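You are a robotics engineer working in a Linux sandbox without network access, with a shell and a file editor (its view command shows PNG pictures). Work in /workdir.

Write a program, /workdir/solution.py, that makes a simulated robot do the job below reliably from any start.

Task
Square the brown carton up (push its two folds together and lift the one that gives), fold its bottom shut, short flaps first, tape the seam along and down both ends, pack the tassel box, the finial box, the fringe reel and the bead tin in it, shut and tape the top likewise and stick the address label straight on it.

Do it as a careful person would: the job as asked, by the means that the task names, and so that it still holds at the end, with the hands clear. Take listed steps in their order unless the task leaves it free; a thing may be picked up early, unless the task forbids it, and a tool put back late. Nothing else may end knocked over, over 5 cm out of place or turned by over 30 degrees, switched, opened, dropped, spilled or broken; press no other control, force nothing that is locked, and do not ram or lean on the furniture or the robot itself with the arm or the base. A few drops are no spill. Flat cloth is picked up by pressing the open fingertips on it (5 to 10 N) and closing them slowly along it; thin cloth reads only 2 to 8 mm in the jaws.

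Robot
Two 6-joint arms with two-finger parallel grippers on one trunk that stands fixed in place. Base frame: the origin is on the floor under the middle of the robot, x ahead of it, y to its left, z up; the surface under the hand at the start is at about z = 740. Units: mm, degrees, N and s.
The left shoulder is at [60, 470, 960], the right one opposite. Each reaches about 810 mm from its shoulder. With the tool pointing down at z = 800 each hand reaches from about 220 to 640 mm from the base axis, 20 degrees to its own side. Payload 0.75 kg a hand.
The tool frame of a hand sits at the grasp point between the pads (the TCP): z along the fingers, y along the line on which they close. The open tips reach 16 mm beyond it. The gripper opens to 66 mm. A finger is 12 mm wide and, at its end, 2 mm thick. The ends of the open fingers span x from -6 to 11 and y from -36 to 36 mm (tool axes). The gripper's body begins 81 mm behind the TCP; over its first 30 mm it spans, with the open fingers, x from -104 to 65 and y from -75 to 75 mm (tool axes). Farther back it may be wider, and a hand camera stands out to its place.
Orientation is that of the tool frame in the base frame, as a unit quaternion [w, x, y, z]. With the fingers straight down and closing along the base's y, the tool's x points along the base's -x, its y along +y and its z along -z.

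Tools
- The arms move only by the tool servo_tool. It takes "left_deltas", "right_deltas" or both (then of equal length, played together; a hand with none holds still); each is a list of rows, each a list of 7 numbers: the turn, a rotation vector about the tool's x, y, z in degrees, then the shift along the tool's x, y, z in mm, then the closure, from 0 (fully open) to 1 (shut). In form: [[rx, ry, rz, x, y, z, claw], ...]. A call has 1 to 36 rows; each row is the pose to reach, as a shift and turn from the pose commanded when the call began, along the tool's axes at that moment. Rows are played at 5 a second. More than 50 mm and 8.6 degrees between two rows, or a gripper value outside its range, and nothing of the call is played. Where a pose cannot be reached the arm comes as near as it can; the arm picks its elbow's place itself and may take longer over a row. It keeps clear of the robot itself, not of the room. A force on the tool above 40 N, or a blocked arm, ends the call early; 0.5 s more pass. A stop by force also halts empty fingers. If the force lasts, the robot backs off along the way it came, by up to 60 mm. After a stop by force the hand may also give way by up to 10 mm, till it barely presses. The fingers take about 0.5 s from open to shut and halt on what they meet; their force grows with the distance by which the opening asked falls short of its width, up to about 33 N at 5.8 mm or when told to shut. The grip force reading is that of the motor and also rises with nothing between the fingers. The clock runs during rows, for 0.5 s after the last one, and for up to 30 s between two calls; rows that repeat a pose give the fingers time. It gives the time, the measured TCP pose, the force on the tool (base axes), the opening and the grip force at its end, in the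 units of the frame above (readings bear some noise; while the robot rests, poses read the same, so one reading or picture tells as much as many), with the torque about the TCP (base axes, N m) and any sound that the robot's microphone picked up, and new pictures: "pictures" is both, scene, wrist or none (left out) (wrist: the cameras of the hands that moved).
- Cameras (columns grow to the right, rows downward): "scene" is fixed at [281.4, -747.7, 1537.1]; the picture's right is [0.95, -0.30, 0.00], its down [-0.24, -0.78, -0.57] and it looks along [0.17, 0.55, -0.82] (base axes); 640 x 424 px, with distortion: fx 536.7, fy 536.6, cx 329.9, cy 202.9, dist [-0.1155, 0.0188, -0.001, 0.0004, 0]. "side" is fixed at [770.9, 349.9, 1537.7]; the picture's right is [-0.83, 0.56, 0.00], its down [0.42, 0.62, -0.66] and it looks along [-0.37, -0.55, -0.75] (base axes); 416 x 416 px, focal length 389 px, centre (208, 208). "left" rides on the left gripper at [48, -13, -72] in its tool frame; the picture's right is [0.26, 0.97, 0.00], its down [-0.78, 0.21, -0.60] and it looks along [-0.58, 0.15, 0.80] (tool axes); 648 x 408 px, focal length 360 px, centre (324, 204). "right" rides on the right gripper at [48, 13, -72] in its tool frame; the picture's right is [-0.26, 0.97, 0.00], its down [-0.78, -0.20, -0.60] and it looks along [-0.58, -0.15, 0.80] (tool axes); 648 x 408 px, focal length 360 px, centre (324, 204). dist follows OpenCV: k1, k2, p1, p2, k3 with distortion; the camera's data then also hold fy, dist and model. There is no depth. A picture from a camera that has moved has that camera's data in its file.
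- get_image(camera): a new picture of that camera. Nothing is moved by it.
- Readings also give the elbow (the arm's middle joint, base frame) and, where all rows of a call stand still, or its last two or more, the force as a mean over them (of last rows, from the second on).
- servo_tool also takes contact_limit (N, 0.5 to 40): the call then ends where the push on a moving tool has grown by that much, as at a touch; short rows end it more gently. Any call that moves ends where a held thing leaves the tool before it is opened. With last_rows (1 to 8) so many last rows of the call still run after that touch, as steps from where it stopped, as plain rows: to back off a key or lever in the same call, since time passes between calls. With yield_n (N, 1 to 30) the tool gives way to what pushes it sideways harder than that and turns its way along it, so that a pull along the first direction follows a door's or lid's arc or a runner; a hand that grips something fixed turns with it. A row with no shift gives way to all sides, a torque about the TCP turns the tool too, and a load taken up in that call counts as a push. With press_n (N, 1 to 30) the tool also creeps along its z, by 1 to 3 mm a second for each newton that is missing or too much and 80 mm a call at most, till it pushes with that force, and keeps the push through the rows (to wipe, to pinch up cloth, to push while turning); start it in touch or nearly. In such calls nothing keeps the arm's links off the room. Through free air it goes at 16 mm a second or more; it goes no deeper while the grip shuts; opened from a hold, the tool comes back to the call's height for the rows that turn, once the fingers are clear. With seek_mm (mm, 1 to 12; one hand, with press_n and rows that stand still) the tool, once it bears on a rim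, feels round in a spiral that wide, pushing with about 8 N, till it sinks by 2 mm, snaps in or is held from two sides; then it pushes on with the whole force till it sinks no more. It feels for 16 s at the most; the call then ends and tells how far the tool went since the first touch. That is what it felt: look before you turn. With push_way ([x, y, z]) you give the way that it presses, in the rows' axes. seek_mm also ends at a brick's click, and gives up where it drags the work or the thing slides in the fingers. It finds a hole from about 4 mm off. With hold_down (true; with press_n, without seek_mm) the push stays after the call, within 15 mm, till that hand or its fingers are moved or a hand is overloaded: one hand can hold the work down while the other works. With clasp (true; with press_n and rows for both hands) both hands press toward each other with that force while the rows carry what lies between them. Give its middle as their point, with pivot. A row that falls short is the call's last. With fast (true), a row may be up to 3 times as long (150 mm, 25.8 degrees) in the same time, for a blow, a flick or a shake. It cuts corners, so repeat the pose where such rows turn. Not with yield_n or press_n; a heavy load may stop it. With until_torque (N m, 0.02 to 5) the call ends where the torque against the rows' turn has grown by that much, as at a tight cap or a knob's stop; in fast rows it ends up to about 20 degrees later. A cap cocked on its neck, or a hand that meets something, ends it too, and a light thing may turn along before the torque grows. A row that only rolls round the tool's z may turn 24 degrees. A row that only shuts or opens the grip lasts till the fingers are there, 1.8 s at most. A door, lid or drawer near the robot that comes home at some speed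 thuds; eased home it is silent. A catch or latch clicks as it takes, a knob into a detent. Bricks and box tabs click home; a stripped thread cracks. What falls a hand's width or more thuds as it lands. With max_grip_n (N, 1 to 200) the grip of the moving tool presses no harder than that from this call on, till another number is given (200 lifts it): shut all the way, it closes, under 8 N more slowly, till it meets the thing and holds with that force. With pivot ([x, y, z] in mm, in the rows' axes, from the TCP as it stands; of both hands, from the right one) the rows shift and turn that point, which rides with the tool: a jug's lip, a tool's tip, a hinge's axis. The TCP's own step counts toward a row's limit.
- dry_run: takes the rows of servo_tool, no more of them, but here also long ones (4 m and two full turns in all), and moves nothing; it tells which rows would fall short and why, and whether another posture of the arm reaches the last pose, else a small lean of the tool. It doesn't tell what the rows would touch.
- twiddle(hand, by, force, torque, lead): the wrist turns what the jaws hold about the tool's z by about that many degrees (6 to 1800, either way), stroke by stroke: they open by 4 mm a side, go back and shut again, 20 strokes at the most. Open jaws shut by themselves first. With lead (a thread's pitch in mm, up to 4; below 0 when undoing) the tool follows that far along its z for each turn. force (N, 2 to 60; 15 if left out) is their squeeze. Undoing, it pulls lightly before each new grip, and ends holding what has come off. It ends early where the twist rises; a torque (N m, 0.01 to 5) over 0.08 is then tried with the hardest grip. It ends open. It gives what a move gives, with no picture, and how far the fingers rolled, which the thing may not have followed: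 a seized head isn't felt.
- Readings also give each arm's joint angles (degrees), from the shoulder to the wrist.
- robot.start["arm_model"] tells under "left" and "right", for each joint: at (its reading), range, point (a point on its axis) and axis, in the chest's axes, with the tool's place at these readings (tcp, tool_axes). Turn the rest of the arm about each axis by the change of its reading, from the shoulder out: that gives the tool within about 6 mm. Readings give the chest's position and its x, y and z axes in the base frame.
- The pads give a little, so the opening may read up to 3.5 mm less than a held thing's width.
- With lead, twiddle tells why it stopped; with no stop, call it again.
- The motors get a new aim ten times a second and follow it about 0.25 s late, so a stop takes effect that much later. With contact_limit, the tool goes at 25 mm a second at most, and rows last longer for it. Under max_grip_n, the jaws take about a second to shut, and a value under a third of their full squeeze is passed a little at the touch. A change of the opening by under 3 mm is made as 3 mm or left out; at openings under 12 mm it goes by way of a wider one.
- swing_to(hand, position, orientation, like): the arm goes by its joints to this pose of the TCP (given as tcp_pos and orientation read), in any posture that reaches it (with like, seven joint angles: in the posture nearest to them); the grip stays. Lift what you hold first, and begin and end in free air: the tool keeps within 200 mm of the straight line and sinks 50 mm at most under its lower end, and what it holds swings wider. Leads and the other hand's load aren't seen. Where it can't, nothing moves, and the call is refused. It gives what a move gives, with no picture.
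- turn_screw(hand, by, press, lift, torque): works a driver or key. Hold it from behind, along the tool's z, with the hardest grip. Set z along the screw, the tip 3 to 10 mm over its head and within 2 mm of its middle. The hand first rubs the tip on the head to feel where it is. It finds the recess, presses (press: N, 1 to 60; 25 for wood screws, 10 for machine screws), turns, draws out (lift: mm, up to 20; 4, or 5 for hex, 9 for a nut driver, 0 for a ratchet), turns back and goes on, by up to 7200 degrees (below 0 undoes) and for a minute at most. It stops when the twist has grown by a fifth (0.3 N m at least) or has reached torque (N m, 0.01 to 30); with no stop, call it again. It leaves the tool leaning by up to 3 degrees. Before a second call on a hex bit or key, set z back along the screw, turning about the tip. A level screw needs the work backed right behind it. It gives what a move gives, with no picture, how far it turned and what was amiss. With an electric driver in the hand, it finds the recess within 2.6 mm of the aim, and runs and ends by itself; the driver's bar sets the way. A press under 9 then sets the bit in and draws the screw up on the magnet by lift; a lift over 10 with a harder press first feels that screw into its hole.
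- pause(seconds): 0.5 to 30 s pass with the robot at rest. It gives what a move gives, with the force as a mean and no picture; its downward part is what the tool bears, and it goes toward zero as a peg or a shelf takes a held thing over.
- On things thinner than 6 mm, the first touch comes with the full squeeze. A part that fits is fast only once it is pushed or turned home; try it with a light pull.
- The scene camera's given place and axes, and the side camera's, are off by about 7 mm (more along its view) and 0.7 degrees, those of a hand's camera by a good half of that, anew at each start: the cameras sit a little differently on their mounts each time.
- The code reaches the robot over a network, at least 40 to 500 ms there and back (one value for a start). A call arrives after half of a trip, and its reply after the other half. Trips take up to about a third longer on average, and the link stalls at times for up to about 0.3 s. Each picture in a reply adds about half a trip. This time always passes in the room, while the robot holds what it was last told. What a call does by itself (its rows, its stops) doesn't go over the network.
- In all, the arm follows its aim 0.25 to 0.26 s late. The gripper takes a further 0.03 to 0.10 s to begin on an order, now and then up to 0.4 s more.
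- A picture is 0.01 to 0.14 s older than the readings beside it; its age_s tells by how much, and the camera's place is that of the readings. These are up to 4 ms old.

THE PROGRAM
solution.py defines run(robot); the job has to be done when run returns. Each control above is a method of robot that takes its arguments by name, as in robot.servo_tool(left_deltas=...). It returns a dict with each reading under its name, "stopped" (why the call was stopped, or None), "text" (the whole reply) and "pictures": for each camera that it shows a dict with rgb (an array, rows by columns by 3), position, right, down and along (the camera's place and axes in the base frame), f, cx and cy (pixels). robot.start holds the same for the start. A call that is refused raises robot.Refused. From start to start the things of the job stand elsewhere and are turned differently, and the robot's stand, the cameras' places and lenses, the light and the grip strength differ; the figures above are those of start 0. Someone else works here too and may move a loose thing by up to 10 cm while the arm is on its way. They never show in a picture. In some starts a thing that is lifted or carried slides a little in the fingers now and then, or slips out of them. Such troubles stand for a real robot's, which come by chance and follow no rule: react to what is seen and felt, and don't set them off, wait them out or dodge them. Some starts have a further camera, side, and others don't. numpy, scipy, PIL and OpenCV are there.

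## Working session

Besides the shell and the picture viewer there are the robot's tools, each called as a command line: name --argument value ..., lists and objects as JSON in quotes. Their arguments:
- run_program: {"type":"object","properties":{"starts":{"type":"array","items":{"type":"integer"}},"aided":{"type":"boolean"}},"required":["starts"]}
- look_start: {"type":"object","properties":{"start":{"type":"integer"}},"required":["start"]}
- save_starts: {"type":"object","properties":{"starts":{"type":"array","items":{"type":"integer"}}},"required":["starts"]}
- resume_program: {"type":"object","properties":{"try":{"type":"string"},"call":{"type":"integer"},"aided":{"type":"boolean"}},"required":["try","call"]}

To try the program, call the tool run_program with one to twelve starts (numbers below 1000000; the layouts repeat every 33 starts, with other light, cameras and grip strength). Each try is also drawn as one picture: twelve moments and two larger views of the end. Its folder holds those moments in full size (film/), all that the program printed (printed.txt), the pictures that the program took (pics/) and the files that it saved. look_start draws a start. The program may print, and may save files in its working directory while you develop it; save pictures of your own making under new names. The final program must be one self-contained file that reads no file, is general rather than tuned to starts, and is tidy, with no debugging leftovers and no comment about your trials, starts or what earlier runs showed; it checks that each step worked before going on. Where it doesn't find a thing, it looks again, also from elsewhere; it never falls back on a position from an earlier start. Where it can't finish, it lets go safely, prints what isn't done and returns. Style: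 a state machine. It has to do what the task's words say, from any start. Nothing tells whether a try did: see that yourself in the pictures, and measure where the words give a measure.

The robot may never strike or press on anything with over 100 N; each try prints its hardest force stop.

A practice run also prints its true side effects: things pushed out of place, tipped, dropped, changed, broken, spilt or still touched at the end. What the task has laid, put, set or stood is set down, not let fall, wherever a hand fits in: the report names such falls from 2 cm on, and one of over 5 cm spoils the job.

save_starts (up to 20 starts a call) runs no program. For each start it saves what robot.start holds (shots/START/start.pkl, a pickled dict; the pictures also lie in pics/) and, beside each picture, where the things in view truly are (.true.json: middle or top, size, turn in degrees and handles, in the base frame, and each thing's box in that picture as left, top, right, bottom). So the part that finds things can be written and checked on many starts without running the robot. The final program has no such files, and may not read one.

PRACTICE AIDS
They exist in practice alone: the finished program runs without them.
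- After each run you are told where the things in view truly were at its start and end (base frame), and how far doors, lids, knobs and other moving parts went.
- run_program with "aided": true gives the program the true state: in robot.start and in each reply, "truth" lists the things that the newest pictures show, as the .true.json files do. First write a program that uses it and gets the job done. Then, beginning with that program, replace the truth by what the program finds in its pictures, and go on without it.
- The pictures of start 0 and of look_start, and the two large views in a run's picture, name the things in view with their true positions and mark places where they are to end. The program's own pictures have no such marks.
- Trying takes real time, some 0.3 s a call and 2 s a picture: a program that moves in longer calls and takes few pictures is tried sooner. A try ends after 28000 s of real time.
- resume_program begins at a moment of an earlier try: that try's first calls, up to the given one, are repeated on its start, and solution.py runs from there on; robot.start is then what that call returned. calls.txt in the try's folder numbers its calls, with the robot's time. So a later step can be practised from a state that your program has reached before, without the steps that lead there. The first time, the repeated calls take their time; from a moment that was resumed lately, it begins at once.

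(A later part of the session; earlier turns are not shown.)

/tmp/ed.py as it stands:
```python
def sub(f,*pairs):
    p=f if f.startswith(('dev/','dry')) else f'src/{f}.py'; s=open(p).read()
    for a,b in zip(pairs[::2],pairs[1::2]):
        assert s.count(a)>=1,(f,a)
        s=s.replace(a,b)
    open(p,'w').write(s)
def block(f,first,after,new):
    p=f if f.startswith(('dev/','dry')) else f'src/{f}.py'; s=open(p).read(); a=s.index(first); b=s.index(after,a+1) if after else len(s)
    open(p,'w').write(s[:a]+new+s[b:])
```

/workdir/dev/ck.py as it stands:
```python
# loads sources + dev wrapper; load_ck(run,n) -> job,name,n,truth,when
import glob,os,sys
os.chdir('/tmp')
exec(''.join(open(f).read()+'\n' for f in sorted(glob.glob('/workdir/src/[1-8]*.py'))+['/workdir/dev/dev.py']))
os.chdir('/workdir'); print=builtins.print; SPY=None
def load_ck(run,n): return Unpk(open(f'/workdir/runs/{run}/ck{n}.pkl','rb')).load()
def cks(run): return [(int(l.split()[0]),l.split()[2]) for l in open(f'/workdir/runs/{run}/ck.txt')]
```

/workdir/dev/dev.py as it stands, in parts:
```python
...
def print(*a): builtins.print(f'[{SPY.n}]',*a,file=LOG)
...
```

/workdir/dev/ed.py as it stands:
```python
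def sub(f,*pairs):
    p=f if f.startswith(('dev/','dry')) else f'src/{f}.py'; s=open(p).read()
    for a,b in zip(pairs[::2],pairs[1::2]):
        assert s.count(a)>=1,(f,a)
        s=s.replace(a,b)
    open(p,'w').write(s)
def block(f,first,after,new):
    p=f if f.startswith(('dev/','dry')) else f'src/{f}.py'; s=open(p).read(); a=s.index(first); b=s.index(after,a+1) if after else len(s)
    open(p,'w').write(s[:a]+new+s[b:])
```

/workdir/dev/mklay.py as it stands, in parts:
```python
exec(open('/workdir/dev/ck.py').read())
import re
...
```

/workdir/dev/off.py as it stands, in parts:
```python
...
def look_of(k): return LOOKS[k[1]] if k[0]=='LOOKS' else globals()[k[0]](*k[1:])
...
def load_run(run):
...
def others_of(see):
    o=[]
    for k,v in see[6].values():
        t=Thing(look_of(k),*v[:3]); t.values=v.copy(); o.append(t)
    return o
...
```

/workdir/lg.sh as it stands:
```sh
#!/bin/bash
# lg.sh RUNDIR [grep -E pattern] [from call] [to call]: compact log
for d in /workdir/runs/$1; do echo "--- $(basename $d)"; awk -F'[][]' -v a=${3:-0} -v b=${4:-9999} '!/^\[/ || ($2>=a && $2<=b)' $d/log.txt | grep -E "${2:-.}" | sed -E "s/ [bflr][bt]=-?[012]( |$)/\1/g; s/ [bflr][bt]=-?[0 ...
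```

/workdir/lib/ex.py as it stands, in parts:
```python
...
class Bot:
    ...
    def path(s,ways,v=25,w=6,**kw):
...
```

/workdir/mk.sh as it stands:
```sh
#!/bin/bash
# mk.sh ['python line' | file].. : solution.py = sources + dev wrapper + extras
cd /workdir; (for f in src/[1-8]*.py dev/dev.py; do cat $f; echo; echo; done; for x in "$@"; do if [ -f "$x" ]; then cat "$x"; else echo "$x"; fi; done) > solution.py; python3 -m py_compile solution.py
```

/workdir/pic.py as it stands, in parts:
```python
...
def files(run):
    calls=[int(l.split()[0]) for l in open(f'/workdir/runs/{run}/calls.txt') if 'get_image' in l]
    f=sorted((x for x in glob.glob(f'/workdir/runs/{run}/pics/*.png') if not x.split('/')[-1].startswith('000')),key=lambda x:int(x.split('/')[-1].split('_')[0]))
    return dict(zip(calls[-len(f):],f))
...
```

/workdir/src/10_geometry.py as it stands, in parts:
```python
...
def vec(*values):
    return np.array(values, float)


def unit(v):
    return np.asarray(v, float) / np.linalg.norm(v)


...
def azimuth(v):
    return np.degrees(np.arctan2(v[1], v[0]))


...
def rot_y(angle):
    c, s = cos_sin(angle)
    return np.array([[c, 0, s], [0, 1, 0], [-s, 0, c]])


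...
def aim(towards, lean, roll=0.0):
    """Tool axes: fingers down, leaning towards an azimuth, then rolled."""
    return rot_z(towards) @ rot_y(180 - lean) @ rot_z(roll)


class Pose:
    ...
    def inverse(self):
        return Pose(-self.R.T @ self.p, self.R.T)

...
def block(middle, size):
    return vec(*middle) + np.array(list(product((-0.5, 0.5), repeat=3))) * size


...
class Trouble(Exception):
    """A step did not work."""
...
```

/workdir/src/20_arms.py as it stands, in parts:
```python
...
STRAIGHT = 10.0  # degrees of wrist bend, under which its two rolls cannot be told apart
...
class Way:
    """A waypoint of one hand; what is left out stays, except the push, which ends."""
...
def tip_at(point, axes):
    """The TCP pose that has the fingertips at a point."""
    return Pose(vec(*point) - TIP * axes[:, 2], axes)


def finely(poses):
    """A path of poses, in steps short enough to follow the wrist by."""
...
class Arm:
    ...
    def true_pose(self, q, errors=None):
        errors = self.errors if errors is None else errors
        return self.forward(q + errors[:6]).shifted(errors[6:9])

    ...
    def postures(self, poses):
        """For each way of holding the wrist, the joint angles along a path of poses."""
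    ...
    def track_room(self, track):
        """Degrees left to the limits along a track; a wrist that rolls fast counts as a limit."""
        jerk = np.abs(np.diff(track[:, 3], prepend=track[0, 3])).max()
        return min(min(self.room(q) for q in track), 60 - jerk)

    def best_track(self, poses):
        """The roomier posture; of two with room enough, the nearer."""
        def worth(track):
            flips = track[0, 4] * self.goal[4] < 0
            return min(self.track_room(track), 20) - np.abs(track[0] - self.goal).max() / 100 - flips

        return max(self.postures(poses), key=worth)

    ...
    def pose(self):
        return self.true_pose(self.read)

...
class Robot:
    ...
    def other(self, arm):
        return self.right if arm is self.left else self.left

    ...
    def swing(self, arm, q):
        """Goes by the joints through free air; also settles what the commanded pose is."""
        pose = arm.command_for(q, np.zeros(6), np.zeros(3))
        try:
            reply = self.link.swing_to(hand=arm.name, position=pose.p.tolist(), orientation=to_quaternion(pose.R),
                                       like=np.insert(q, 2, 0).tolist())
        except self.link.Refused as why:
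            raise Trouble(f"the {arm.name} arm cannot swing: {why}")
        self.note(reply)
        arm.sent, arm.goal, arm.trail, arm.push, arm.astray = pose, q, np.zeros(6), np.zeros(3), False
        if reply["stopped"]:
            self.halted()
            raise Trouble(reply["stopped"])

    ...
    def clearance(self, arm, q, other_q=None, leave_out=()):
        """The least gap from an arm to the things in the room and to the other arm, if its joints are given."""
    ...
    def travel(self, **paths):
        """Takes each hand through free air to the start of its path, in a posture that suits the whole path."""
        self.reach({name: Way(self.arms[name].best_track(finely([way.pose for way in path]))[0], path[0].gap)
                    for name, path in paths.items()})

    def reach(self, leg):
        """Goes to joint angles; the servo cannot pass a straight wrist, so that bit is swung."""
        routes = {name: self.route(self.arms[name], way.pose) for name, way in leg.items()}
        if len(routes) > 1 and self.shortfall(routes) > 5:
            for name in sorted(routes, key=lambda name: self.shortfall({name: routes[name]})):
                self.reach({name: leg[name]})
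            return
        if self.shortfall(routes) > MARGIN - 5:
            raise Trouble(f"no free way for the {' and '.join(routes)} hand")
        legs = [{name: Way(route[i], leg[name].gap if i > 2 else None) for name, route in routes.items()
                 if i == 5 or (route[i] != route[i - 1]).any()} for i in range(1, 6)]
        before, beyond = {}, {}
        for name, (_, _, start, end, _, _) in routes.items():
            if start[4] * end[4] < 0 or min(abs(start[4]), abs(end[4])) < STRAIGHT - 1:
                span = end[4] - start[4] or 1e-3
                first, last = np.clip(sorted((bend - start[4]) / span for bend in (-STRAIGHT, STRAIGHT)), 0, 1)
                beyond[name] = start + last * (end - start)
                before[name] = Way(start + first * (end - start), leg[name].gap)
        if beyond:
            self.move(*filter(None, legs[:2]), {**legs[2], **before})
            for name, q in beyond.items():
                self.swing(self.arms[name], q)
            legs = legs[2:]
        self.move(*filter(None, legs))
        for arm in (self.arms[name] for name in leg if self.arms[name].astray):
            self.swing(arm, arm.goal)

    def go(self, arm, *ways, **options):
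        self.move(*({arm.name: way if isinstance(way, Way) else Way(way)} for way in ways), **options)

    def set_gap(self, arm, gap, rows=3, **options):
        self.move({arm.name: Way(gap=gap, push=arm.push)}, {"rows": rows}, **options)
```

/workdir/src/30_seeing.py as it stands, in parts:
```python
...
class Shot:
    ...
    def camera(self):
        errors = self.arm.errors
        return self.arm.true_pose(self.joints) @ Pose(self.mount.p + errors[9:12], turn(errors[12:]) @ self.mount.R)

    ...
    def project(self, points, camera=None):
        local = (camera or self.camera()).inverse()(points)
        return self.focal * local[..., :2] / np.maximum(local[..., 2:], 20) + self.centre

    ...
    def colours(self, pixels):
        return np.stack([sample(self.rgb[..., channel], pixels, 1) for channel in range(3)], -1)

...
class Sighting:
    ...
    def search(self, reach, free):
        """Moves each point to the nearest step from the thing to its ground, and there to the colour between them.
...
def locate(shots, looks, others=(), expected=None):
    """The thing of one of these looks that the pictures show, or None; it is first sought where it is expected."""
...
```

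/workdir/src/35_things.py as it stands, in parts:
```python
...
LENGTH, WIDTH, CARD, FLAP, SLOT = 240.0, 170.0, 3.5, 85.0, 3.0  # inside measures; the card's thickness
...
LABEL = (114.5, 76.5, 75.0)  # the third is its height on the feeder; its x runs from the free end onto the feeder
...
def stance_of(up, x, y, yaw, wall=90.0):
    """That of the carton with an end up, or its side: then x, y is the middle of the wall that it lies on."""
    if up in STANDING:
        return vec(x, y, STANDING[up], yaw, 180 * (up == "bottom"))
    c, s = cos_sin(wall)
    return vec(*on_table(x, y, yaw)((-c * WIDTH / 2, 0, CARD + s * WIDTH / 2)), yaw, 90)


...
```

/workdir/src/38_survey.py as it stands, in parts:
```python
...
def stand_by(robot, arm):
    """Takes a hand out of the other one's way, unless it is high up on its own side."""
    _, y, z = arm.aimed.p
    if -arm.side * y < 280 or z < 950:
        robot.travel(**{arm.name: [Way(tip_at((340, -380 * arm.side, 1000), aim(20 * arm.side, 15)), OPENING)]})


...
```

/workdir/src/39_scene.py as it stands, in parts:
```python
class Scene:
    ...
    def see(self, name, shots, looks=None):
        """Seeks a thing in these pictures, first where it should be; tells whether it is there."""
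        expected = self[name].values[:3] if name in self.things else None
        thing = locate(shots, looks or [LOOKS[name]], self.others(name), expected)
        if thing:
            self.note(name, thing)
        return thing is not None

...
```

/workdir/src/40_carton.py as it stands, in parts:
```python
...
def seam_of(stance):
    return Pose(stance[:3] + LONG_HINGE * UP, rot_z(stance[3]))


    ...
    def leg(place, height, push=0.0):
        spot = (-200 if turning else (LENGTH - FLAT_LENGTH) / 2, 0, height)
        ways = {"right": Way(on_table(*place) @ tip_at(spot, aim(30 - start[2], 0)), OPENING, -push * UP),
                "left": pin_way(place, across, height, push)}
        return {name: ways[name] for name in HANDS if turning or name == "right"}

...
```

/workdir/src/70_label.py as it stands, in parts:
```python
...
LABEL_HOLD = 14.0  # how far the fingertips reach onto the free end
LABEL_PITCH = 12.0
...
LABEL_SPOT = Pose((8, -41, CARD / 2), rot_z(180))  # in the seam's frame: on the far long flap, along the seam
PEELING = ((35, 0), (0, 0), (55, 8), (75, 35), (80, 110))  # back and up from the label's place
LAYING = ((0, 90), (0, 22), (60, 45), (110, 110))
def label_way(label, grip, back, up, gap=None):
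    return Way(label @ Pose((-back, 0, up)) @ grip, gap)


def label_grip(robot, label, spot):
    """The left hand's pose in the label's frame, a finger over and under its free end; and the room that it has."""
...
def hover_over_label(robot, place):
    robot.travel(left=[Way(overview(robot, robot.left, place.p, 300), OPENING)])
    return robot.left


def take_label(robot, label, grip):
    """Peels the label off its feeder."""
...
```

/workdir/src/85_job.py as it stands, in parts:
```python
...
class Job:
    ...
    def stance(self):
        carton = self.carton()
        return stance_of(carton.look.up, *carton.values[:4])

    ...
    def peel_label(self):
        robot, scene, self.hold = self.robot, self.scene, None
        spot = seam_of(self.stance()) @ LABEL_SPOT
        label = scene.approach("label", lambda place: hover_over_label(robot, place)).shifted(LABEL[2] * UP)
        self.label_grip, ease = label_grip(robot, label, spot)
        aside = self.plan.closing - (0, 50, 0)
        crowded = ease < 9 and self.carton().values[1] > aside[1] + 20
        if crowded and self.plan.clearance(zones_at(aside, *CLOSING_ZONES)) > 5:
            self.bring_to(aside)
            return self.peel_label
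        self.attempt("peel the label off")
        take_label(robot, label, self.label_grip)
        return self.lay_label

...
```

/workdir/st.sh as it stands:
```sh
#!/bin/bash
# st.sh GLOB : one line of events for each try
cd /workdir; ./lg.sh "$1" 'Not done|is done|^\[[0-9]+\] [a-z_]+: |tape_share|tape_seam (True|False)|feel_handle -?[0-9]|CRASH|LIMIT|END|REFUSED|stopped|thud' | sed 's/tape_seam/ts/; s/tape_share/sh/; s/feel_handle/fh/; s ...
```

```bash
cd /workdir; ./st.sh '079_*' | sed -E 's/[0-9]+ fh [-0-9.]+;//g; s/[0-9]+ sh (1.0|0.[0-2][0-9]*);//g' | cut -c1-330; for r in 89 49; do sed -n '/== peel_label/,$p' runs/079_start$r/log.txt | cut -c1-170; done; cat src/70_label.py
```

```text
079_start23;162 ts True;298 ! take_gun stopped in row 7 right hand: the held thing left the tool; ;298 tape: the right hand has lost what it held;389 ts False;401 sh 0.93;441 ts True;474 The job is done.;480 END t=1194;
079_start35;137 tape: the long flaps are not shut;200 ts False;251 ts True;402 ts False;453 ts False;504 ts False;540 The job is done.;546 END t=1319;
079_start37;165 ts True;321 ts True;357 The job is done.;363 END t=1007;
079_start40;155 ts True;311 ts True;346 The job is done.;352 END t=824;
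079_start41;155 ts True;307 ts True;340 The job is done.;346 END t=863;
079_start48;168 ts True;319 ts True;355 The job is done.;361 END t=830;
079_start49;159 ts True;311 ts True;333 REFUSED swing_to it found no way there; nothing moved;333 lay_label: the left arm cannot swing: it found no way there; nothing moved;340 REFUSED swing_to it found no way there; nothing moved;340 lay_label: the left arm cannot swing: it found no way there; nothing moved;347 REFUSED swing_to
079_start50;137 ts True;287 ts True;320 The job is done.;326 END t=865;
079_start64;150 ts False;163 sh 0.93;203 ts True;206 ! return_gun heard: thud stopped in row 4 right hand: the held thing left the tool; ;206 put_gun_back: the right hand has lost what it held;381 ts True;417 The job is done.;423 END t=969;
079_start65;158 ts True;312 ts True;344 The job is done.;350 END t=878;
079_start89;166 ts True;314 ts True;336 REFUSED swing_to it found no way there; nothing moved;336 lay_label: the left arm cannot swing: it found no way there; nothing moved;343 REFUSED swing_to it found no way there; nothing moved;343 lay_label: the left arm cannot swing: it found no way there; nothing moved;350 REFUSED swing_to
079_start95;171 ts True;223 pack: the finial box is not between the fingers;347 ts True;384 The job is done.;390 END t=984;
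[326] == peel_label top t=831
[328]    see label [598.7   8.2 -19. ] off None cpu0.0 
[334] == lay_label top t=852
[336]    REFUSED swing_to it found no way there; nothing moved
[336] lay_label: the left arm cannot swing: it found no way there; nothing moved
[341] == lay_label top t=865
[343]    REFUSED swing_to it found no way there; nothing moved
[343] lay_label: the left arm cannot swing: it found no way there; nothing moved
[348] == lay_label top t=872
[350]    REFUSED swing_to it found no way there; nothing moved
[350] lay_label: the left arm cannot swing: it found no way there; nothing moved
[355] == lay_label top t=880
[357]    REFUSED swing_to it found no way there; nothing moved
[357] lay_label: the left arm cannot swing: it found no way there; nothing moved
[362] == lay_label top t=887
[362] Not done: the job from the step 'lay_label' at the carton's top on (cannot stick the label on).
[367] END t=893 ? None
[323] == peel_label top t=792
[325]    see label [558.8 103.4  11.4] off None cpu0.0 
[331] == lay_label top t=812
[333]    REFUSED swing_to it found no way there; nothing moved
[333] lay_label: the left arm cannot swing: it found no way there; nothing moved
[338] == lay_label top t=825
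[340]    REFUSED swing_to it found no way there; nothing moved
[340] lay_label: the left arm cannot swing: it found no way there; nothing moved
[345] == lay_label top t=832
[347]    REFUSED swing_to it found no way there; nothing moved
[347] lay_label: the left arm cannot swing: it found no way there; nothing moved
[352] == lay_label top t=838
[354]    REFUSED swing_to it found no way there; nothing moved
[354] lay_label: the left arm cannot swing: it found no way there; nothing moved
[359] == lay_label top t=845
[359] Not done: the job from the step 'lay_label' at the carton's top on (cannot stick the label on).
[363] END t=849 ? None
# ---------------------------------------------------------------- the label
# The label's frame: origin amid it, x along it from the end that stands out over the feeder, z up.

LABEL_HOLD = 14.0  # how far the fingertips reach onto the free end
LABEL_PITCH = 12.0
LABEL_DROOP = 25.0  # degrees by which it hangs from the fingers
LABEL_SPOT = Pose((8, -41, CARD / 2), rot_z(180))  # in the seam's frame: on the far long flap, along the seam
PEELING = ((35, 0), (0, 0), (55, 8), (75, 35), (80, 110))  # back and up from the label's place
LAYING = ((0, 90), (0, 22), (60, 45), (110, 110))


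def label_way(label, grip, back, up, gap=None):
    return Way(label @ Pose((-back, 0, up)) @ grip, gap)


def label_grip(robot, label, spot):
    """The left hand's pose in the label's frame, a finger over and under its free end; and the room that it has."""
    def ease(grip):
        paths = ([label_way(place, grip, *step).pose for step in steps]
                 for place, steps in ((label, PEELING), (spot, LAYING)))
        peeling, laying = (max(arm.postures(finely(path)), key=arm.track_room) for path in paths)
        free = min(robot.clearance(arm, q, leave_out=("table", "label")) for q in peeling)
        room = min(min(arm.track_room(track) + 5, np.abs(track[:, 4]).min() - 5) for track in (peeling, laying))
        return min(room, free, 15) - abs(azimuth(grip.R[:, 2])) / 20 - 3 * (peeling[0, 4] * laying[0, 4] < 0)

    arm = robot.left
    grip = max((tip_at((LABEL_HOLD - LABEL[0] / 2, 0, 0), rot_y(LABEL_PITCH) @ aim(skew, 90, roll))
                for skew, roll in product(range(-50, 31, 10), (90, -90))), key=ease)
    return grip, ease(grip)


def hover_over_label(robot, place):
    robot.travel(left=[Way(overview(robot, robot.left, place.p, 300), OPENING)])
    return robot.left


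def take_label(robot, label, grip):
    """Peels the label off its feeder."""
    arm = robot.left
    before, at, *away = path = [label_way(label, grip, *step) for step in PEELING]
    before.gap = 26
    robot.travel(left=path)
    robot.go(arm, at, speed=40)
    robot.set_gap(arm, 0, rows=4)
    robot.go(arm, *away[:-1], speed=40)
    robot.go(arm, away[-1], speed=95)
    arm.held, arm.carried = 0.1, np.array([(*grip.inverse()((along, 0, 0)), 45) for along in (-10, 25)])


def show_label(robot, spot, grip):
    """Brings the left hand over the spot; gives the right camera's picture, and whether that shows the label held."""
    robot.travel(left=[label_way(spot, grip, *step) for step in LAYING])
    shot, = look_from(robot, right=carton_view(robot, robot.right, spot.p))
    sheet = spot @ Pose((LABEL_HOLD - LABEL[0] / 2, 0, LAYING[0][1]), rot_y(LABEL_DROOP))
    points = sheet(list(product(range(35, 90, 10), range(-24, 25, 12), [0])))
    return shot, sample(shot.tinted("white"), shot.project(points)).mean() > 0.5


def stick_label(robot, spot, grip):
    """Lays the label down; the right hand pins its far end while the left one slips out, then dabs it on."""
    def dab(along, height, push=0.0):
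        return Way(spot @ tip_at((along, 0, height + 3), aim(180, 30)), gap=40, push=-push * UP)

    left, right = robot.left, robot.right
    left.carried = np.zeros((0, 4))
    robot.travel(right=[dab(90, 90), dab(-45, 0)])
    robot.go(left, label_way(spot, grip, -2, 50), label_way(spot, grip, 0, 22), speed=40)
    robot.go(right, dab(44, 25), speed=100)
    robot.move({"right": dab(44, 0)}, {"right": dab(44, 0, 7), "rows": 3},
               {"left": label_way(spot, grip, 0, 28, 14), "rows": 3},
               {"left": label_way(spot, grip, 30, 28)}, {"left": label_way(spot, grip, 60, 45)}, speed=30)
    left.empty()
    robot.go(left, label_way(spot, grip, 110, 110), speed=100)
    legs = []
    for here, there in ((44, 22), (22, 0), (0, -22), (-22, -44)):
        legs += [{"right": dab(here, 10), "rows": 2}, {"right": dab(there, 10)},
                 {"right": dab(there, 0, 7), "rows": 3}, {"rows": 1}]
    robot.move(*legs, {"right": dab(-44, 10), "rows": 2}, {"right": dab(-30, 70)}, speed=70)
```

```bash
cd /workdir; sed -n 8,60p dev/dev.py | cut -c1-240; cat mv.py | head -20
```

```text
class Spy:
    def __init__(s,r): s.r=r; s.start=r.start; s.Refused=r.Refused; s.n=s.moved=0; s.t=0; s.truth={}; s.when={}; s.see(r.start)
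    def see(s,r):
        s.t=r.get('time',s.t)
        if r.get('pictures'):
            T={t['name']:t for t in r.get('truth',[])}; I=T.get('brown carton inside')
            if I and 'brown carton' not in T:
                x,y,z=I['top']; h=heading(I['yaw']+90)
                for z0,k,zf,tilt in ((828.5,45,742,0),(748,86.75,792,90),(921,-86.75,876,90)):
                    if abs(z-z0)<2.6: T['brown carton']=dict(centre=[x+k*h[0],y+k*h[1],zf],yaw=I['yaw'],tilt=tilt)
            for n,t in T.items(): s.truth[n]=t; s.when[n]=s.n
    def __getattr__(s,k):
        def f(**kw):
            s.n+=1
            if s.n>CFG['calls'] or _time.time()-T0>CFG['real']: print('LIMIT'); raise Stop
            try: r=getattr(s.r,k)(**kw)
            except s.Refused as e: print('   REFUSED',k,str(e)[:200]); raise
            s.see(r); s.last=r
            if k!='get_image': s.moved=s.n
            ex=[l for l in r['text'].split('\n') if not l.startswith(('time','left_','right_','chest','right joints','left joints','stops so far','taken'))]
            if ex: print('   !',STACK[-1:],[e[:150] for e in ex])
            return r
        return f
    def fresh(s): return {n:t for n,t in s.truth.items() if s.when.get(n,1e9)>=s.moved}
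def keyed(fn):
    f=globals()[fn]
    def g(*a):
        l=f(*a); l.key=(fn,*a); return l
    globals()[fn]=g
keyed('lying_look'); keyed('sheet_look'); keyed('standing_look')
for _n,_l in LOOKS.items(): _l.key=('LOOKS',_n)
def look_of(k): return LOOKS[k[1]] if k[0]=='LOOKS' else globals()[k[0]](*k[1:])
class Pk(pickle.Pickler):
    def persistent_id(s,o):
        if isinstance(o,Look): return ('look',o.key)
        if isinstance(o,Spy): return ('spy',)
        if isinstance(o,Shot): return ('none',)
        if isinstance(o,type) and globals().get(o.__name__) is o and o.__module__==Pose.__module__: return ('cls',o.__name__)
class Unpk(pickle.Unpickler):
    def persistent_load(s,k): return look_of(k[1]) if k[0]=='look' else SPY if k[0]=='spy' else None if k[0]=='none' else globals()[k[1]]
def true_carton(T):
    "(kind, x, y, yaw, wall, upper flaps by name)"
    F=T.get('brown carton')
    if not F: return None
    now={''.join(w[0] for w in n[13:].replace(' flap','').split()):t['now'] for n,t in T.items() if 'now' in t and n.startswith('brown')}
    wall=now.get('lw',now.get('rw',90)); yaw=wrap(F['yaw']+180-90)+90
    if F['tilt']<20: return 'lying',*F['centre'][:2],yaw,wall,now
    if abs(F['tilt']-90)>15: return 'tilted',*F['centre'][:2],yaw,wall,now
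    end='bottom' if F['centre'][2]>835 else 'top'; c,s=cos_sin(wall)
    p=on_table(*F['centre'][:2],yaw)((-c*85,(s*85+1.75)*(1 if end=='top' else -1),0))
    return end,*p[:2].round(1).tolist(),yaw,wall,now
def say_carton(T):
    c=true_carton(T)
# mv.py RUNDIR first last [hands]: the recorded moves
import sys,pickle,glob,numpy as np
np.set_printoptions(precision=0,suppress=True,linewidth=200)
def recs(run):
    f=open(f"/workdir/runs/{run}/moves.pkl",'rb'); out=[]
    while True:
        try: out.append(pickle.load(f))
        except EOFError: return out
I=lambda v:' '.join(f'{x:.0f}' for x in v)
if __name__=='__main__':
    a,b=map(int,sys.argv[2:4]); H=sys.argv[4] if len(sys.argv)>4 else 'lr'
    for r in recs(sys.argv[1]):
        if r[0]=='move' and a<=r[1]<=b:
            print(r[1],r[2][-1][:9] if r[2] else '',*(f"| {h[0]} {I(d['tip'])} lag {I(d['lag'])} F {I(d['F'])} g{d['gap']:.1f}" for h,d in r[4].items() if h[0] in H))
```

```bash
cd /workdir; cat > dev/t9.py <<'EOF'
exec(open('/workdir/dev/ck.py').read())
np.set_printoptions(precision=0,suppress=True,linewidth=200)
for d in sorted(glob.glob('/workdir/runs/07[79]_start*')):
    run=os.path.basename(d); C=cks(run); n=[n for n,s in C if s=='lay_label']
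    if not n: continue
    job=load_ck(run,n[0])[0]; r=job.robot; left=r.left; spot=seam_of(stance_of(job.scene['carton'].look.up,*job.scene['carton'].values[:4]))@LABEL_SPOT
    P=finely([label_way(spot,job.label_grip,*s).pose for s in LAYING]); T=left.postures(P)
    calls=open(d+'/calls.txt').read().split('\n'); sw=[l.split()[0] for l in calls[n[0]-8:n[0]+6] if 'swing' in l]
    print(run[2:].replace('_start',':'),left.goal,'->',*[(t[0][3:],round(left.track_room(t))) for t in T],left.best_track(P)[0][4].round(),sw)
EOF
python3 dev/t9.py | sed 's/array//g; s/[(),]//g; s/\.//g; s/  */ /g'
```

```text
7:26 [ 62 32 103 -91 72 44] -> [ 44 -33 -122] 26 [-136 35 58] 26 350 []
7:56 [ 58 32 104 55 -46 57] -> [ 38 -33 63] 26 [-142 36 -117] 26 -330 ['324']
7:57 [ 50 19 130 36 -49 -107] -> [ 36 -32 -115] 28 [-144 35 65] 24 -320 ['483']
7:58 [ 62 28 112 70 -58 -126] -> [ 42 -34 -121] 26 [-138 38 59] 26 -340 ['338']
7:59 [ 62 32 103 -91 72 -136] -> [ 45 -34 58] 26 [-135 36 -122] 26 360 []
7:60 [ 56 23 122 70 -63 -123] -> [ 44 -37 -122] 27 [-136 34 58] 27 -370 ['316']
7:61 [ 35 8 149 21 -57 -99] -> [ 41 -38 -120] 29 [-139 36 60] 28 -380 ['319']
7:62 [ 61 22 127 31 -55 -95] -> [-53 -45 -41] 23 [127 42 139] 23 -450 ['368']
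7:63 [ 58 15 138 46 -58 -106] -> [-19 -32 -73] 27 [161 32 107] 5 -320 ['340']
9:23 [ 58 32 104 -125 48 -123] -> [ 37 -34 64] 27 [-143 36 -116] 26 360 []
9:35 [ 56 16 136 28 -52 -104] -> [ 3 -30 -94] 29 [-177 32 86] -3 -300 ['520']
9:37 [ 59 28 117 11 -46 -90] -> [-75 -52 -31] 18 [105 56 149] 18 -520 ['337']
9:40 [ 66 31 107 -107 64 -124] -> [-42 -36 126] 26 [138 38 -54] 26 380 []
9:41 [ 61 34 99 -96 64 -135] -> [ 48 -34 59] 27 [-132 37 -121] 27 370 []
9:48 [ 58 31 109 30 -45 78] -> [-58 -43 138] 23 [122 45 -42] 23 -430 ['335']
9:49 [ 66 29 110 -110 58 -125] -> [-14 -33 104] 27 [166 29 -76] 0 -330 ['335' '337']
9:50 [ 65 37 94 -93 73 -141] -> [ 44 -34 54] 25 [-136 37 -126] 25 370 []
9:64 [ 41 11 145 22 -57 -98] -> [ 51 -38 -126] 26 [-129 34 54] 26 -380 ['397']
9:65 [ 54 33 100 -102 56 44] -> [ 55 -37 -130] 25 [-125 36 50] 25 360 []
9:89 [ 54 29 109 -145 43 -109] -> [ 2 -30 92] 28 [-178 33 -88] -4 -300 ['338' '340']
9:95 [ 61 22 127 31 -55 -95] -> [-54 -45 -40] 23 [126 42 140] 23 -450 ['364']
```

```bash
cd /workdir; cat > dev/x3.py <<'EOF'
def experiment(job):
    np.set_printoptions(precision=0,suppress=True,linewidth=200)
    robot=job.robot; left=robot.left; spot=seam_of(job.stance())@LABEL_SPOT; want=[]
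    osw=robot.swing
    def sw(arm,q):
        want.append(q)
        try: osw(arm,q); print('swing ok',arm.name,q,arm.pose.p); return True
        except Trouble as e: print('swing NO',arm.read,arm.pose.p,'->',q,arm.true_pose(q).p,'other',robot.other(arm).pose.p,'clear',robot.clearance(arm,q,robot.other(arm).goal)); raise
    robot.swing=sw
    def tr(q):
        try: return sw(left,q)
        except Trouble: return False
    try: robot.travel(left=[label_way(spot,job.label_grip,*step) for step in LAYING])
    except Trouble: pass
    q1=want[-1]; q0=left.goal.copy()
    def back(): tr(q0)
    print('in place'); tr(q0)
    for name,q in (('only q5',q0*vec(1,1,1,1,-1,1)),('q5 -25',np.r_[q1[:4],-25,q1[5]]),('end',left.best_track([label_way(spot,job.label_grip,*LAYING[0]).pose])[0])):
        print(name)
        if tr(q): back()
    robot.swing=osw; stand_by(robot,robot.right); robot.swing=sw
    print('right away')
    if tr(q1): back()
    print('neutral')
    robot.reach({'left':Way(vec(15,-10,125,q0[3],12,q0[5]))}); tr(vec(15,-10,125,q0[3],-12,q0[5]))
EOF
./mk.sh "CFG['peek']=False" dev/x3.py; echo "079_start49 331
079_start89 334" > dev/resume.txt
```

```text
(no output)
```

resume_program --try "079_start49" --call 331

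```text
start 49: the program ran to its end; ended at 828 s after 10 calls; force stops 0; side effects: order label is still touched; picture: runs/080_start49/film.png
truly, at the start (base frame, mm): brown carton middle [361.0, -197.0, 742.0], turned -76.0 degrees; tassel box middle [317.0, 7.0, 755.0], turned 57.0 degrees; brown carton inside top [318.0, -208.0, 828.0], turned -76.0 degrees; finial box middle [318.0, 140.0, 757.0], turned -17.0 degrees; fringe reel middle [426.0, 39.0, 759.0], turned -143.0 degrees; bead tin middle [419.0, 237.0, 757.0], turned -19.0 degrees; address label middle [559.0, 98.0, 815.0], turned -79.0 degrees; brown carton left wall middle [353.0, -163.0, 749.0], turned to 2.0 degrees (shut 90.0, open 0.0); brown carton left bottom flap middle [265.0, -185.0, 749.0], turned to 0.0 degrees (shut 90.0, open 0.0); brown carton front bottom flap middle [270.0, -220.0, 742.0], turned to 0.0 degrees (shut 90.0, open 0.0); label feeder middle [584.0, 103.0, 777.0], turned -79.0 degrees; brown carton back wall middle [402.0, -362.0, 752.0], turned to 178.0 degrees (shut 90.0, open 0.0); brown carton left top flap middle [440.0, -141.0, 749.0], turned to 0.0 degrees (shut 90.0, open 0.0); brown carton front top flap middle [452.0, -175.0, 742.0], turned to 0.0 degrees (shut 90.0, open 0.0); brown carton back bottom flap middle [311.0, -385.0, 752.0], turned to 0.0 degrees (shut 90.0, open 0.0); brown carton back top flap middle [493.0, -339.0, 752.0], turned to 0.0 degrees (shut 90.0, open 0.0)
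truly, at the end (base frame, mm): brown carton middle [455.0, -102.0, 792.0], turned -45.0 degrees; tassel box middle [430.0, -130.0, 762.0], turned 130.0 degrees; brown carton inside top [393.0, -163.0, 748.0], turned -45.0 degrees; finial box middle [366.0, -189.0, 763.0], turned -46.0 degrees; fringe reel middle [424.0, -134.0, 796.0], turned -147.0 degrees; bead tin middle [362.0, -194.0, 797.0], turned -18.0 degrees; address label middle [549.0, 287.0, 1054.0], turned 55.0 degrees; brown carton right top flap middle [448.0, -217.0, 839.0], turned to 90.4 degrees (shut 90.0, open 0.0); brown carton right wall middle [478.0, -249.0, 792.0], turned to 91.3 degrees (shut 90.0, open 0.0); red tape gun middle [503.0, -592.0, 769.0], turned 7.0 degrees; brown carton back top flap middle [360.0, -191.0, 843.0], turned to 90.3 degrees (shut 90.0, open 0.0); brown carton front top flap middle [424.0, -133.0, 843.0], turned to 90.3 degrees (shut 90.0, open 0.0); brown carton right bottom flap middle [448.0, -217.0, 745.0], turned to 89.7 degrees (shut 90.0, open 0.0); brown carton back wall middle [329.0, -222.0, 792.0], turned to 88.7 degrees (shut 90.0, open 0.0); label feeder middle [584.0, 103.0, 777.0], turned -79.0 degrees; brown carton back bottom flap middle [360.0, -191.0, 742.0], turned to 90.0 degrees (shut 90.0, open 0.0)
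truly, parts that move: brown carton left wall turns from 90 (shut) to 0 (open) degrees: 2 at the start, 2 to 135 on the way, 91.3 at the end; brown carton left bottom flap turns from 90 (shut) to 0 (open) degrees: 0 at the start, 0 to 167.5 on the way, 89.7 at the end; brown carton front bottom flap turns from 90 (shut) to 0 (open) degrees: 0 at the start, 0 to 90.3 on the way, 90 at the end; brown carton back wall turns from 90 (shut) to 0 (open) degrees: 178 at the start, 45 to 178 on the way, 88.7 at the end; brown carton left top flap turns from 90 (shut) to 0 (open) degrees: 0 at the start, 0 to 167.4 on the way, 91.4 at the end; brown carton front top flap turns from 90 (shut) to 0 (open) degrees: 0 at the start, 0 to 90.3 on the way, 90.3 at the end; brown carton back bottom flap turns from 90 (shut) to 0 (open) degrees: 0 at the start, 0 to 90.3 on the way, 90 at the end; brown carton back top flap turns from 90 (shut) to 0 (open) degrees: 0 at the start, -4 to 90.3 on the way, 90.3 at the end
```

```bash
cd /workdir; cat runs/080_start49/log.txt | cut -c1-220
```

```text
[331] resumed 079_start49 331
[333]    REFUSED swing_to it found no way there; nothing moved
[333] swing NO [ 62.  16.  97. -60.  10.  -3.] [ 374.  -28. 1022.] -> [ 61.  18.  95. -38. -10.  47.] [ 359.  -71. 1060.] other [ 506. -404. 1020.] clear 167.5471551432462
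[333] in place
[334] swing ok left [ 62.  16.  97. -59.  10.  -4.] [ 374.  -29. 1022.]
[334] only q5
[335] swing ok left [ 62.  16.  97. -59. -10.  -4.] [ 332.  -71. 1055.]
[336] swing ok left [ 62.  16.  97. -59.  10.  -4.] [ 374.  -29. 1022.]
[336] q5 -25
[337]    REFUSED swing_to it found no way there; nothing moved
[337] swing NO [ 62.  16.  97. -59.  10.  -4.] [ 374.  -29. 1022.] -> [ 61.  18.  95. -38. -25.  47.] [ 333.  -89. 1103.] other [ 506. -404. 1020.] clear 187.00257191628083
[337] end
[338]    REFUSED swing_to it found no way there; nothing moved
[338] swing NO [ 62.  16.  97. -59.  10.  -4.] [ 374.  -29. 1022.] -> [ 59.  34.  98. -14. -33. 104.] [379. -79. 938.] other [ 506. -404. 1020.] clear 43.36391926491399
[338] right away
[339]    REFUSED swing_to it found no way there; nothing moved
[339] swing NO [ 62.  16.  97. -59.  10.  -4.] [ 374.  -29. 1022.] -> [ 61.  18.  95. -38. -10.  47.] [ 359.  -71. 1060.] other [ 506. -404. 1020.] clear 167.5471551432462
[339] neutral
[341] swing ok left [ 15. -10. 125. -59. -12.  -4.] [ 506.  330. 1075.]
```

```bash
cd /workdir; cat > /tmp/e1.py <<'EOF'
exec(open('dev/ed.py').read())
sub('20_arms','''            return min(self.track_room(track), 20) - np.abs(track[0] - self.goal).max() / 100 - flips
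''','''            flipping = flips * (14 if self.held else 1)
            return min(self.track_room(track), 20) - np.abs(track[0] - self.goal).max() / 100 - flipping
''','''        """The roomier posture; of two with room enough, the nearer."""''','''        """The roomier posture; of two with room enough, the nearer. With a load the wrist is seldom flipped."""''',
'''            raise Trouble(f"the {arm.name} arm cannot swing: {why}")''','''            raise NoSwing(f"the {arm.name} arm cannot swing: {why}")''',
'''    def reach(self, leg):
        """Goes to joint angles; the servo cannot pass a straight wrist, so that bit is swung."""
''','''    def flip_aside(self, arm, bend):
        """Passes the straight wrist far from everything and with no other joint moving."""
        before, after = (vec(15, -10, 125, 0, np.copysign(STRAIGHT + 2, side), 0) for side in (arm.goal[4], bend))
        self.reach({arm.name: Way(before)}, detour=False)
        self.swing(arm, after)

    def reach(self, leg, detour=True):
        """Goes to joint angles; the servo cannot pass a straight wrist, so that bit is swung."""
''','''                self.reach({name: leg[name]})
''','''                self.reach({name: leg[name]}, detour)
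''','''                self.swing(self.arms[name], q)
            legs = legs[2:]
''','''                try:
                    self.swing(self.arms[name], q)
                except NoSwing:
                    if not detour:
                        raise
                    self.flip_aside(self.arms[name], q[4])
                    self.reach(leg, detour=False)
                    return
            legs = legs[2:]
''')
block('70_label','def label_grip(','def hover_over_label(','''def label_grip(robot, label, spot):
    """The left hand's pose in the label's frame, a finger over and under its free end.

    Also gives the joint angles before it, from which the wrist need not flip with the label, and their room.
    """
    arm, options = robot.left, []
    for skew, roll in product(range(-50, 31, 10), (90, -90)):
        grip = tip_at((LABEL_HOLD - LABEL[0] / 2, 0, 0), rot_y(LABEL_PITCH) @ aim(skew, 90, roll))
        peelings, layings = (arm.postures(finely([label_way(place, grip, *step).pose for step in steps]))
                             for place, steps in ((label, PEELING), (spot, LAYING)))
        free = min(robot.clearance(arm, q, leave_out=("table", "label")) for q in peelings[0])
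        for peeling, laying in product(peelings, layings):
            room = min(min(arm.track_room(track), np.abs(track[:, 4]).min() - 10) + 5 for track in (peeling, laying))
            ease = min(room, free, 15) - abs(azimuth(grip.R[:, 2])) / 20 - 8 * (peeling[0, 4] * laying[0, 4] < 0)
            options.append((grip, peeling[0], ease - np.abs(peeling[0] - arm.goal).max() / 500))
    return max(options, key=lambda option: option[2])


''')
sub('70_label','''def take_label(robot, label, grip):
    """Peels the label off its feeder."""
    arm = robot.left
    before, at, *away = path = [label_way(label, grip, *step) for step in PEELING]
    before.gap = 26
    robot.travel(left=path)
''','''def take_label(robot, label, grip, before):
    """Peels the label off its feeder."""
    arm = robot.left
    at, *away = (label_way(label, grip, *step) for step in PEELING[1:])
    robot.reach({"left": Way(before, 26)})
''')
sub('85_job','self.label_grip, ease = label_grip','self.label_grip, before, ease = label_grip','take_label(robot, label, self.label_grip)','take_label(robot, label, self.label_grip, before)')
EOF
python3 /tmp/e1.py; sed -n 1,34p src/10_geometry.py | grep -n -A2 "^class"; cat > dev/snd.py <<'EOF'
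import glob,sys,re
for d in sorted(glob.glob('/workdir/runs/'+sys.argv[1])):
    L=[(int(l[1:l.index(']')]),l.strip()) for l in open(d+'/log.txt') if l.startswith('[')]; a=0
    for n,l in L:
        if 'feel_handle' in l and '!' not in l: a=n; fh=float(l.split()[-1])
        if re.search(r'tape_seam (True|False)',l) and (len(sys.argv)>2 or 'False' in l):
            snd=' '.join(f'{k-n}'+''.join(w[0] for w in x.split('heard: ')[1].split("'")[0].split(', ')) for k,x in L if a<k<=n and 'heard' in x)
            sh=[x.split()[-1][:4] for k,x in L if k>n and 'tape_share' in x][:1]
            print(d.split('/')[-1],n,l.split()[-1][0],f'fh{fh:.1f}',snd,*sh)
EOF
python3 dev/snd.py '07[579]_*'; python3 dev/snd.py '079_start[46][0148]' all
```

```text
075_start33 186 F fh-0.1 -13r -12r -10rrrr -8rrr -5r -4r -2s 1.0
075_start33 240 F fh-0.7 -13r -10rrrr -8rrr -6r -5r -4r -2s 1.0
075_start33 295 F fh-0.5 -13r -12r -11r -10rrr -8rrr -6r -4r -2s 1.0
077_start57 159 F fh-4.0 -11r -8rrrr -6rrr -4r -3r -2r 0s 1.0
077_start57 364 F fh-4.4 -13r -11sr -10r -8rrrr -6rrr -4r -3r -2r -1sr 0s 1.0
077_start57 416 F fh-4.6 -13r -12sr -10sr -8rrr -6rrr -4r -3r -2r -1sr 0s 1.0
079_start23 389 F fh-4.0 -12r -10sr -8rrr -6rrr -4r -3r -2r -1sr 0s 0.93
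079_start35 200 F fh-3.3 -11r -10r -8rrrr -6rrr -4r -3r -2r 0s 1.0
079_start35 402 F fh-3.2 -13r -11sr -8rrrr -6rrr -4r -2r -1sr 0s 1.0
079_start35 453 F fh-3.1 -13r -11sr -10r -8rrrr -6rrr -4r -2r -1sr 0s 1.0
079_start35 504 F fh-3.3 -10r -8s 1.0
079_start64 150 F fh-1.5 -11r -8rrrr -6rrr -4r -3r -2r 0s 0.93
079_start40 155 T fh-1.6 -12r -11r -8rrrr -6rrr -4r -2r 0s 1.0
079_start40 311 T fh-1.6 -13r -12sr -11r -8rrrr -6rrr -4r -2r -1rsr 0s 1.0
079_start41 155 T fh-2.4 -12r -11r -8rrrr -6rrr -4r -2r 0s 1.0
079_start41 307 T fh-2.5 -13r -12sr -11r -8rrr -6rrr -4r -2r -1sr 0s 1.0
079_start48 168 T fh-0.9 -12r -11r -8rrrr -6rrr -4r -2r -1r 0s 1.0
079_start48 319 T fh-1.0 -13r -12sr -11r -10r -8rrr -6rrr -4r -2r -1sr 0s 1.0
079_start64 150 F fh-1.5 -11r -8rrrr -6rrr -4r -3r -2r 0s 0.93
079_start64 203 T fh-1.9 -12r -11r -8rrrr -6rrr -4r -3r -2r 0s 1.0
079_start64 381 T fh-1.4 -13r -12sr -10r -8rrrr -6rrr -4r -3r -2r -1sr 0s 1.0
```

```bash
cd /workdir; grep -n -A2 "^class Slip" src/*.py; grep -E "tape_share" runs/079_start35/log.txt | tr '\n' ' '; python3 mv.py 079_start35 386 402 r; python3 mv.py 079_start41 291 307 r; cat dev/t4.py | head -20 | cut -c1-200
```

```text
src/10_geometry.py:148:class Slip(Trouble):
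src/10_geometry.py-149-    """What a hand held has left its fingers."""
src/10_geometry.py-150-
[212]     tape_share 1.0 [263]     tape_share 1.0 [279]     tape_share 1.0 [279]     tape_share 0.1724137931034483 [414]     tape_share 1.0 [465]     tape_share 1.0 [516]     tape_share 1.0 386 take_gun | r 466 -579 998 lag 2 -3 -1 F 8 -0 -11 g21.8
387 tape_seam | r 538 -308 1087 lag -0 -2 -0 F -13 -1 -7 g21.8
388 tape_seam | r 585 -367 905 lag 0 -1 -3 F -12 2 -3 g21.8
389 tape_seam | r 574 -354 903 lag -2 3 -2 F 16 -7 -8 g22.2
390 tape_seam | r 575 -355 912 lag -6 4 0 F -10 -0 -3 g22.6
391 tape_seam | r 586 -365 924 lag -3 3 -0 F -10 0 -3 g22.6
392 tape_seam | r 570 -350 962 lag -1 -0 -2 F 15 -3 -7 g22.2
393 tape_seam | r 475 -234 1047 lag -2 1 -3 F 12 5 -3 g21.8
394 tape_seam | r 400 -152 1039 lag -0 -2 -2 F -4 -7 0 g21.8
395 tape_seam | r 400 -151 1040 lag -0 -1 -1 F -4 -6 1 g21.8
396 tape_seam | r 293 -29 1032 lag -1 -1 -1 F -2 -9 -5 g21.8
397 tape_seam | r 194 87 937 lag -4 1 -0 F 2 -22 -2 g21.8
398 tape_seam | r 211 75 932 lag 6 -6 -1 F -3 2 -8 g23.0
399 tape_seam | r 211 71 929 lag 2 -3 1 F -6 26 -8 g23.0
400 tape_seam | r 216 65 916 lag 2 -2 -0 F -6 24 -8 g23.4
401 tape_seam | r 219 61 907 lag 2 -2 1 F -6 23 -8 g23.4
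402 tape_seam | r 419 -170 1160 lag 1 -1 -7 F 2 2 -8 g22.2
291 take_gun | r 485 -604 999 lag 0 2 -0 F 8 -6 -7 g21.9
292 tape_seam | r 565 -292 1086 lag -1 1 -0 F -14 -3 -10 g21.9
293 tape_seam | r 618 -347 907 lag -0 -0 -0 F -17 2 -2 g21.9
294 tape_seam | r 607 -337 903 lag -3 1 -2 F 10 -5 -9 g22.0
295 tape_seam | r 610 -336 913 lag -4 4 0 F -14 0 -5 g22.4
296 tape_seam | r 620 -345 924 lag -3 3 -0 F -17 0 -4 g22.4
297 tape_seam | r 603 -332 962 lag -0 -0 -3 F 20 -2 -6 g22.4
298 tape_seam | r 497 -228 1048 lag -1 -0 -3 F 13 5 -1 g21.9
299 tape_seam | r 414 -152 1038 lag -0 -3 -2 F 7 4 3 g21.9
300 tape_seam | r 414 -152 1038 lag -0 -2 -2 F 6 3 2 g21.9
301 tape_seam | r 296 -40 1030 lag -0 -2 -2 F -2 -10 -7 g21.9
302 tape_seam | r 184 67 928 lag -1 -1 -1 F 3 -18 -2 g21.9
303 tape_seam | r 194 60 925 lag 2 -2 -1 F -6 21 -10 g22.0
304 tape_seam | r 196 58 920 lag 2 -4 2 F -7 21 -8 g22.4
305 tape_seam | r 206 49 913 lag 4 -5 2 F -5 20 -9 g23.0
306 tape_seam | r 212 43 908 lag 2 -3 3 F -7 19 -9 g23.2
307 tape_seam | r 433 -169 1163 lag 1 -2 -3 F -8 -7 -12 g22.4
# t4.py RUN:call .. : rectified views of the seam with the votes
exec(open('/workdir/dev/off.py').read())
rows=[]
for a in sys.argv[1:]:
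    run,n=a.split(':'); n=int(n); S,sees=load_run(run); see=[s for s in sees if s[1]==n and s[2]=='carton'][-1]; shots=[S[k] for k in see[3]]
    look=look_of(see[4][0]); t=locate(shots,[look],others_of(see),see[5][:3]); seam=seam_of(stance_of(look.up,*t.values[:4]))
    s=np.arange(-185,185.,.6)[None,:]+np.zeros((200,1)); y=np.linspace(60,-60,200)[:,None]+0*s; e=LENGTH/2+CARD
    P=seam(np.stack([np.clip(s,-e,e),y,CARD-np.maximum(np.abs(s)-e,0)],-1))
    rows.append(np.hstack([(sh.colours(sh.project(P))[...,::-1]*255).astype(np.uint8) for sh in shots]))
    print(a,tape_share(shots,seam),[round(float(unit(seam.inverse()(sh.camera().p)-(k*e,0,-25))[0]*k),2) for sh in shots for k in (-1,1)])
cv2.imwrite('/workdir/v/a.png',np.vstack(rows))
```

```bash
cd /workdir; cat > /tmp/e1.py <<'EOF'
exec(open('dev/ed.py').read())
sub('10_geometry','''class Slip(Trouble):
''','''class NoSwing(Trouble):
    """The robot finds no way for a swing."""


class Slip(Trouble):
''')
EOF
python3 /tmp/e1.py; cat > dev/t10.py <<'EOF'
# t10.py RUN:call .. : the picture taken at a call, cropped about the right end wall
import sys,glob,json,cv2,numpy as np
exec(open('/workdir/dev/off.py').read())
rows=[]
for a in sys.argv[1:]:
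    run,n=a.split(':'); n=int(n); S,sees=load_run(run); see=[s for s in sees if s[1]<=n and s[2]=='carton' and s[5] is not None][-1]; shots=[S[k] for k in see[3]]
    look=look_of(see[4][0]); t=locate(shots,[look],others_of(see),see[5][:3]); seam=seam_of(stance_of(look.up,*t.values[:4]))
    shots=shots+[S[n]]; e=LENGTH/2+CARD
    s=np.arange(-230,230.,.8)[None,:]+np.zeros((100,1)); y=np.linspace(40,-40,100)[:,None]+0*s
    P=seam(np.stack([np.clip(s,-e,e),y,CARD-np.maximum(np.abs(s)-e,0)],-1))
    ims=[(sh.colours(sh.project(P))[...,::-1]*255).astype(np.uint8) for sh in shots]
    best=lambda k:ims[int(np.argmax([unit(seam.inverse()(sh.camera().p)-(k*e,0,-25))[0]*k for sh in shots]))]
    im=np.hstack([best(-1)[:,:288],best(1)[:,288:]]); cv2.putText(im,a[4:],(200,12),0,.45,(255,255,255),1)
    for z in (25,50):
        for k in (-1,1): c=int((230+k*(e+z))/.8); cv2.line(im,(c,0),(c,8),(0,255,0),1)
    rows.append(im)
if len(rows)%2: rows.append(rows[0]*0)
cv2.imwrite('/workdir/v/a.png',np.vstack([np.hstack(rows[i:i+2]) for i in range(0,len(rows),2)]))
EOF
python3 dev/t10.py 079_start35:212 079_start35:414 079_start35:516 077_start57:172 077_start57:376 079_start23:401 079_start64:163 079_start64:216 079_start41:168 079_start41:319 079_start40:323 079_start48:331 2>&1 | tail -3; grep -h "tape_share" runs/079_start{64,41,40,48}/log.txt | tr '\n' ' ' | cut -c1-600
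```

```text
                 ~^^^
  File "<string>", line 54, in __missing__
StopIteration
[163]     tape_share 0.9310344827586207 [242]     tape_share 1.0 [258]     tape_share 1.0 [258]     tape_share 0.06896551724137931 [393]     tape_share 1.0 [168]     tape_share 1.0 [184]     tape_share 1.0 [184]     tape_share 0.1724137931034483 [319]     tape_share 1.0 [168]     tape_share 1.0 [184]     tape_share 1.0 [184]     tape_share 0.20689655172413793 [324]     tape_share 1.0 [181]     tape_share 1.0 [197]     tape_share 1.0 [197]     tape_share 0.1724137931034483 [331]     tape_share 1.0 
```

```bash
cd /workdir; python3 dev/t10.py 079_start35:212 079_start35:414 079_start35:516 077_start57:172 077_start57:376 079_start23:401 079_start64:163 079_start64:242 079_start41:168 079_start41:319 079_start40:324 079_start48:331 2>&1 | tail -3
```

```text
(no output)
```

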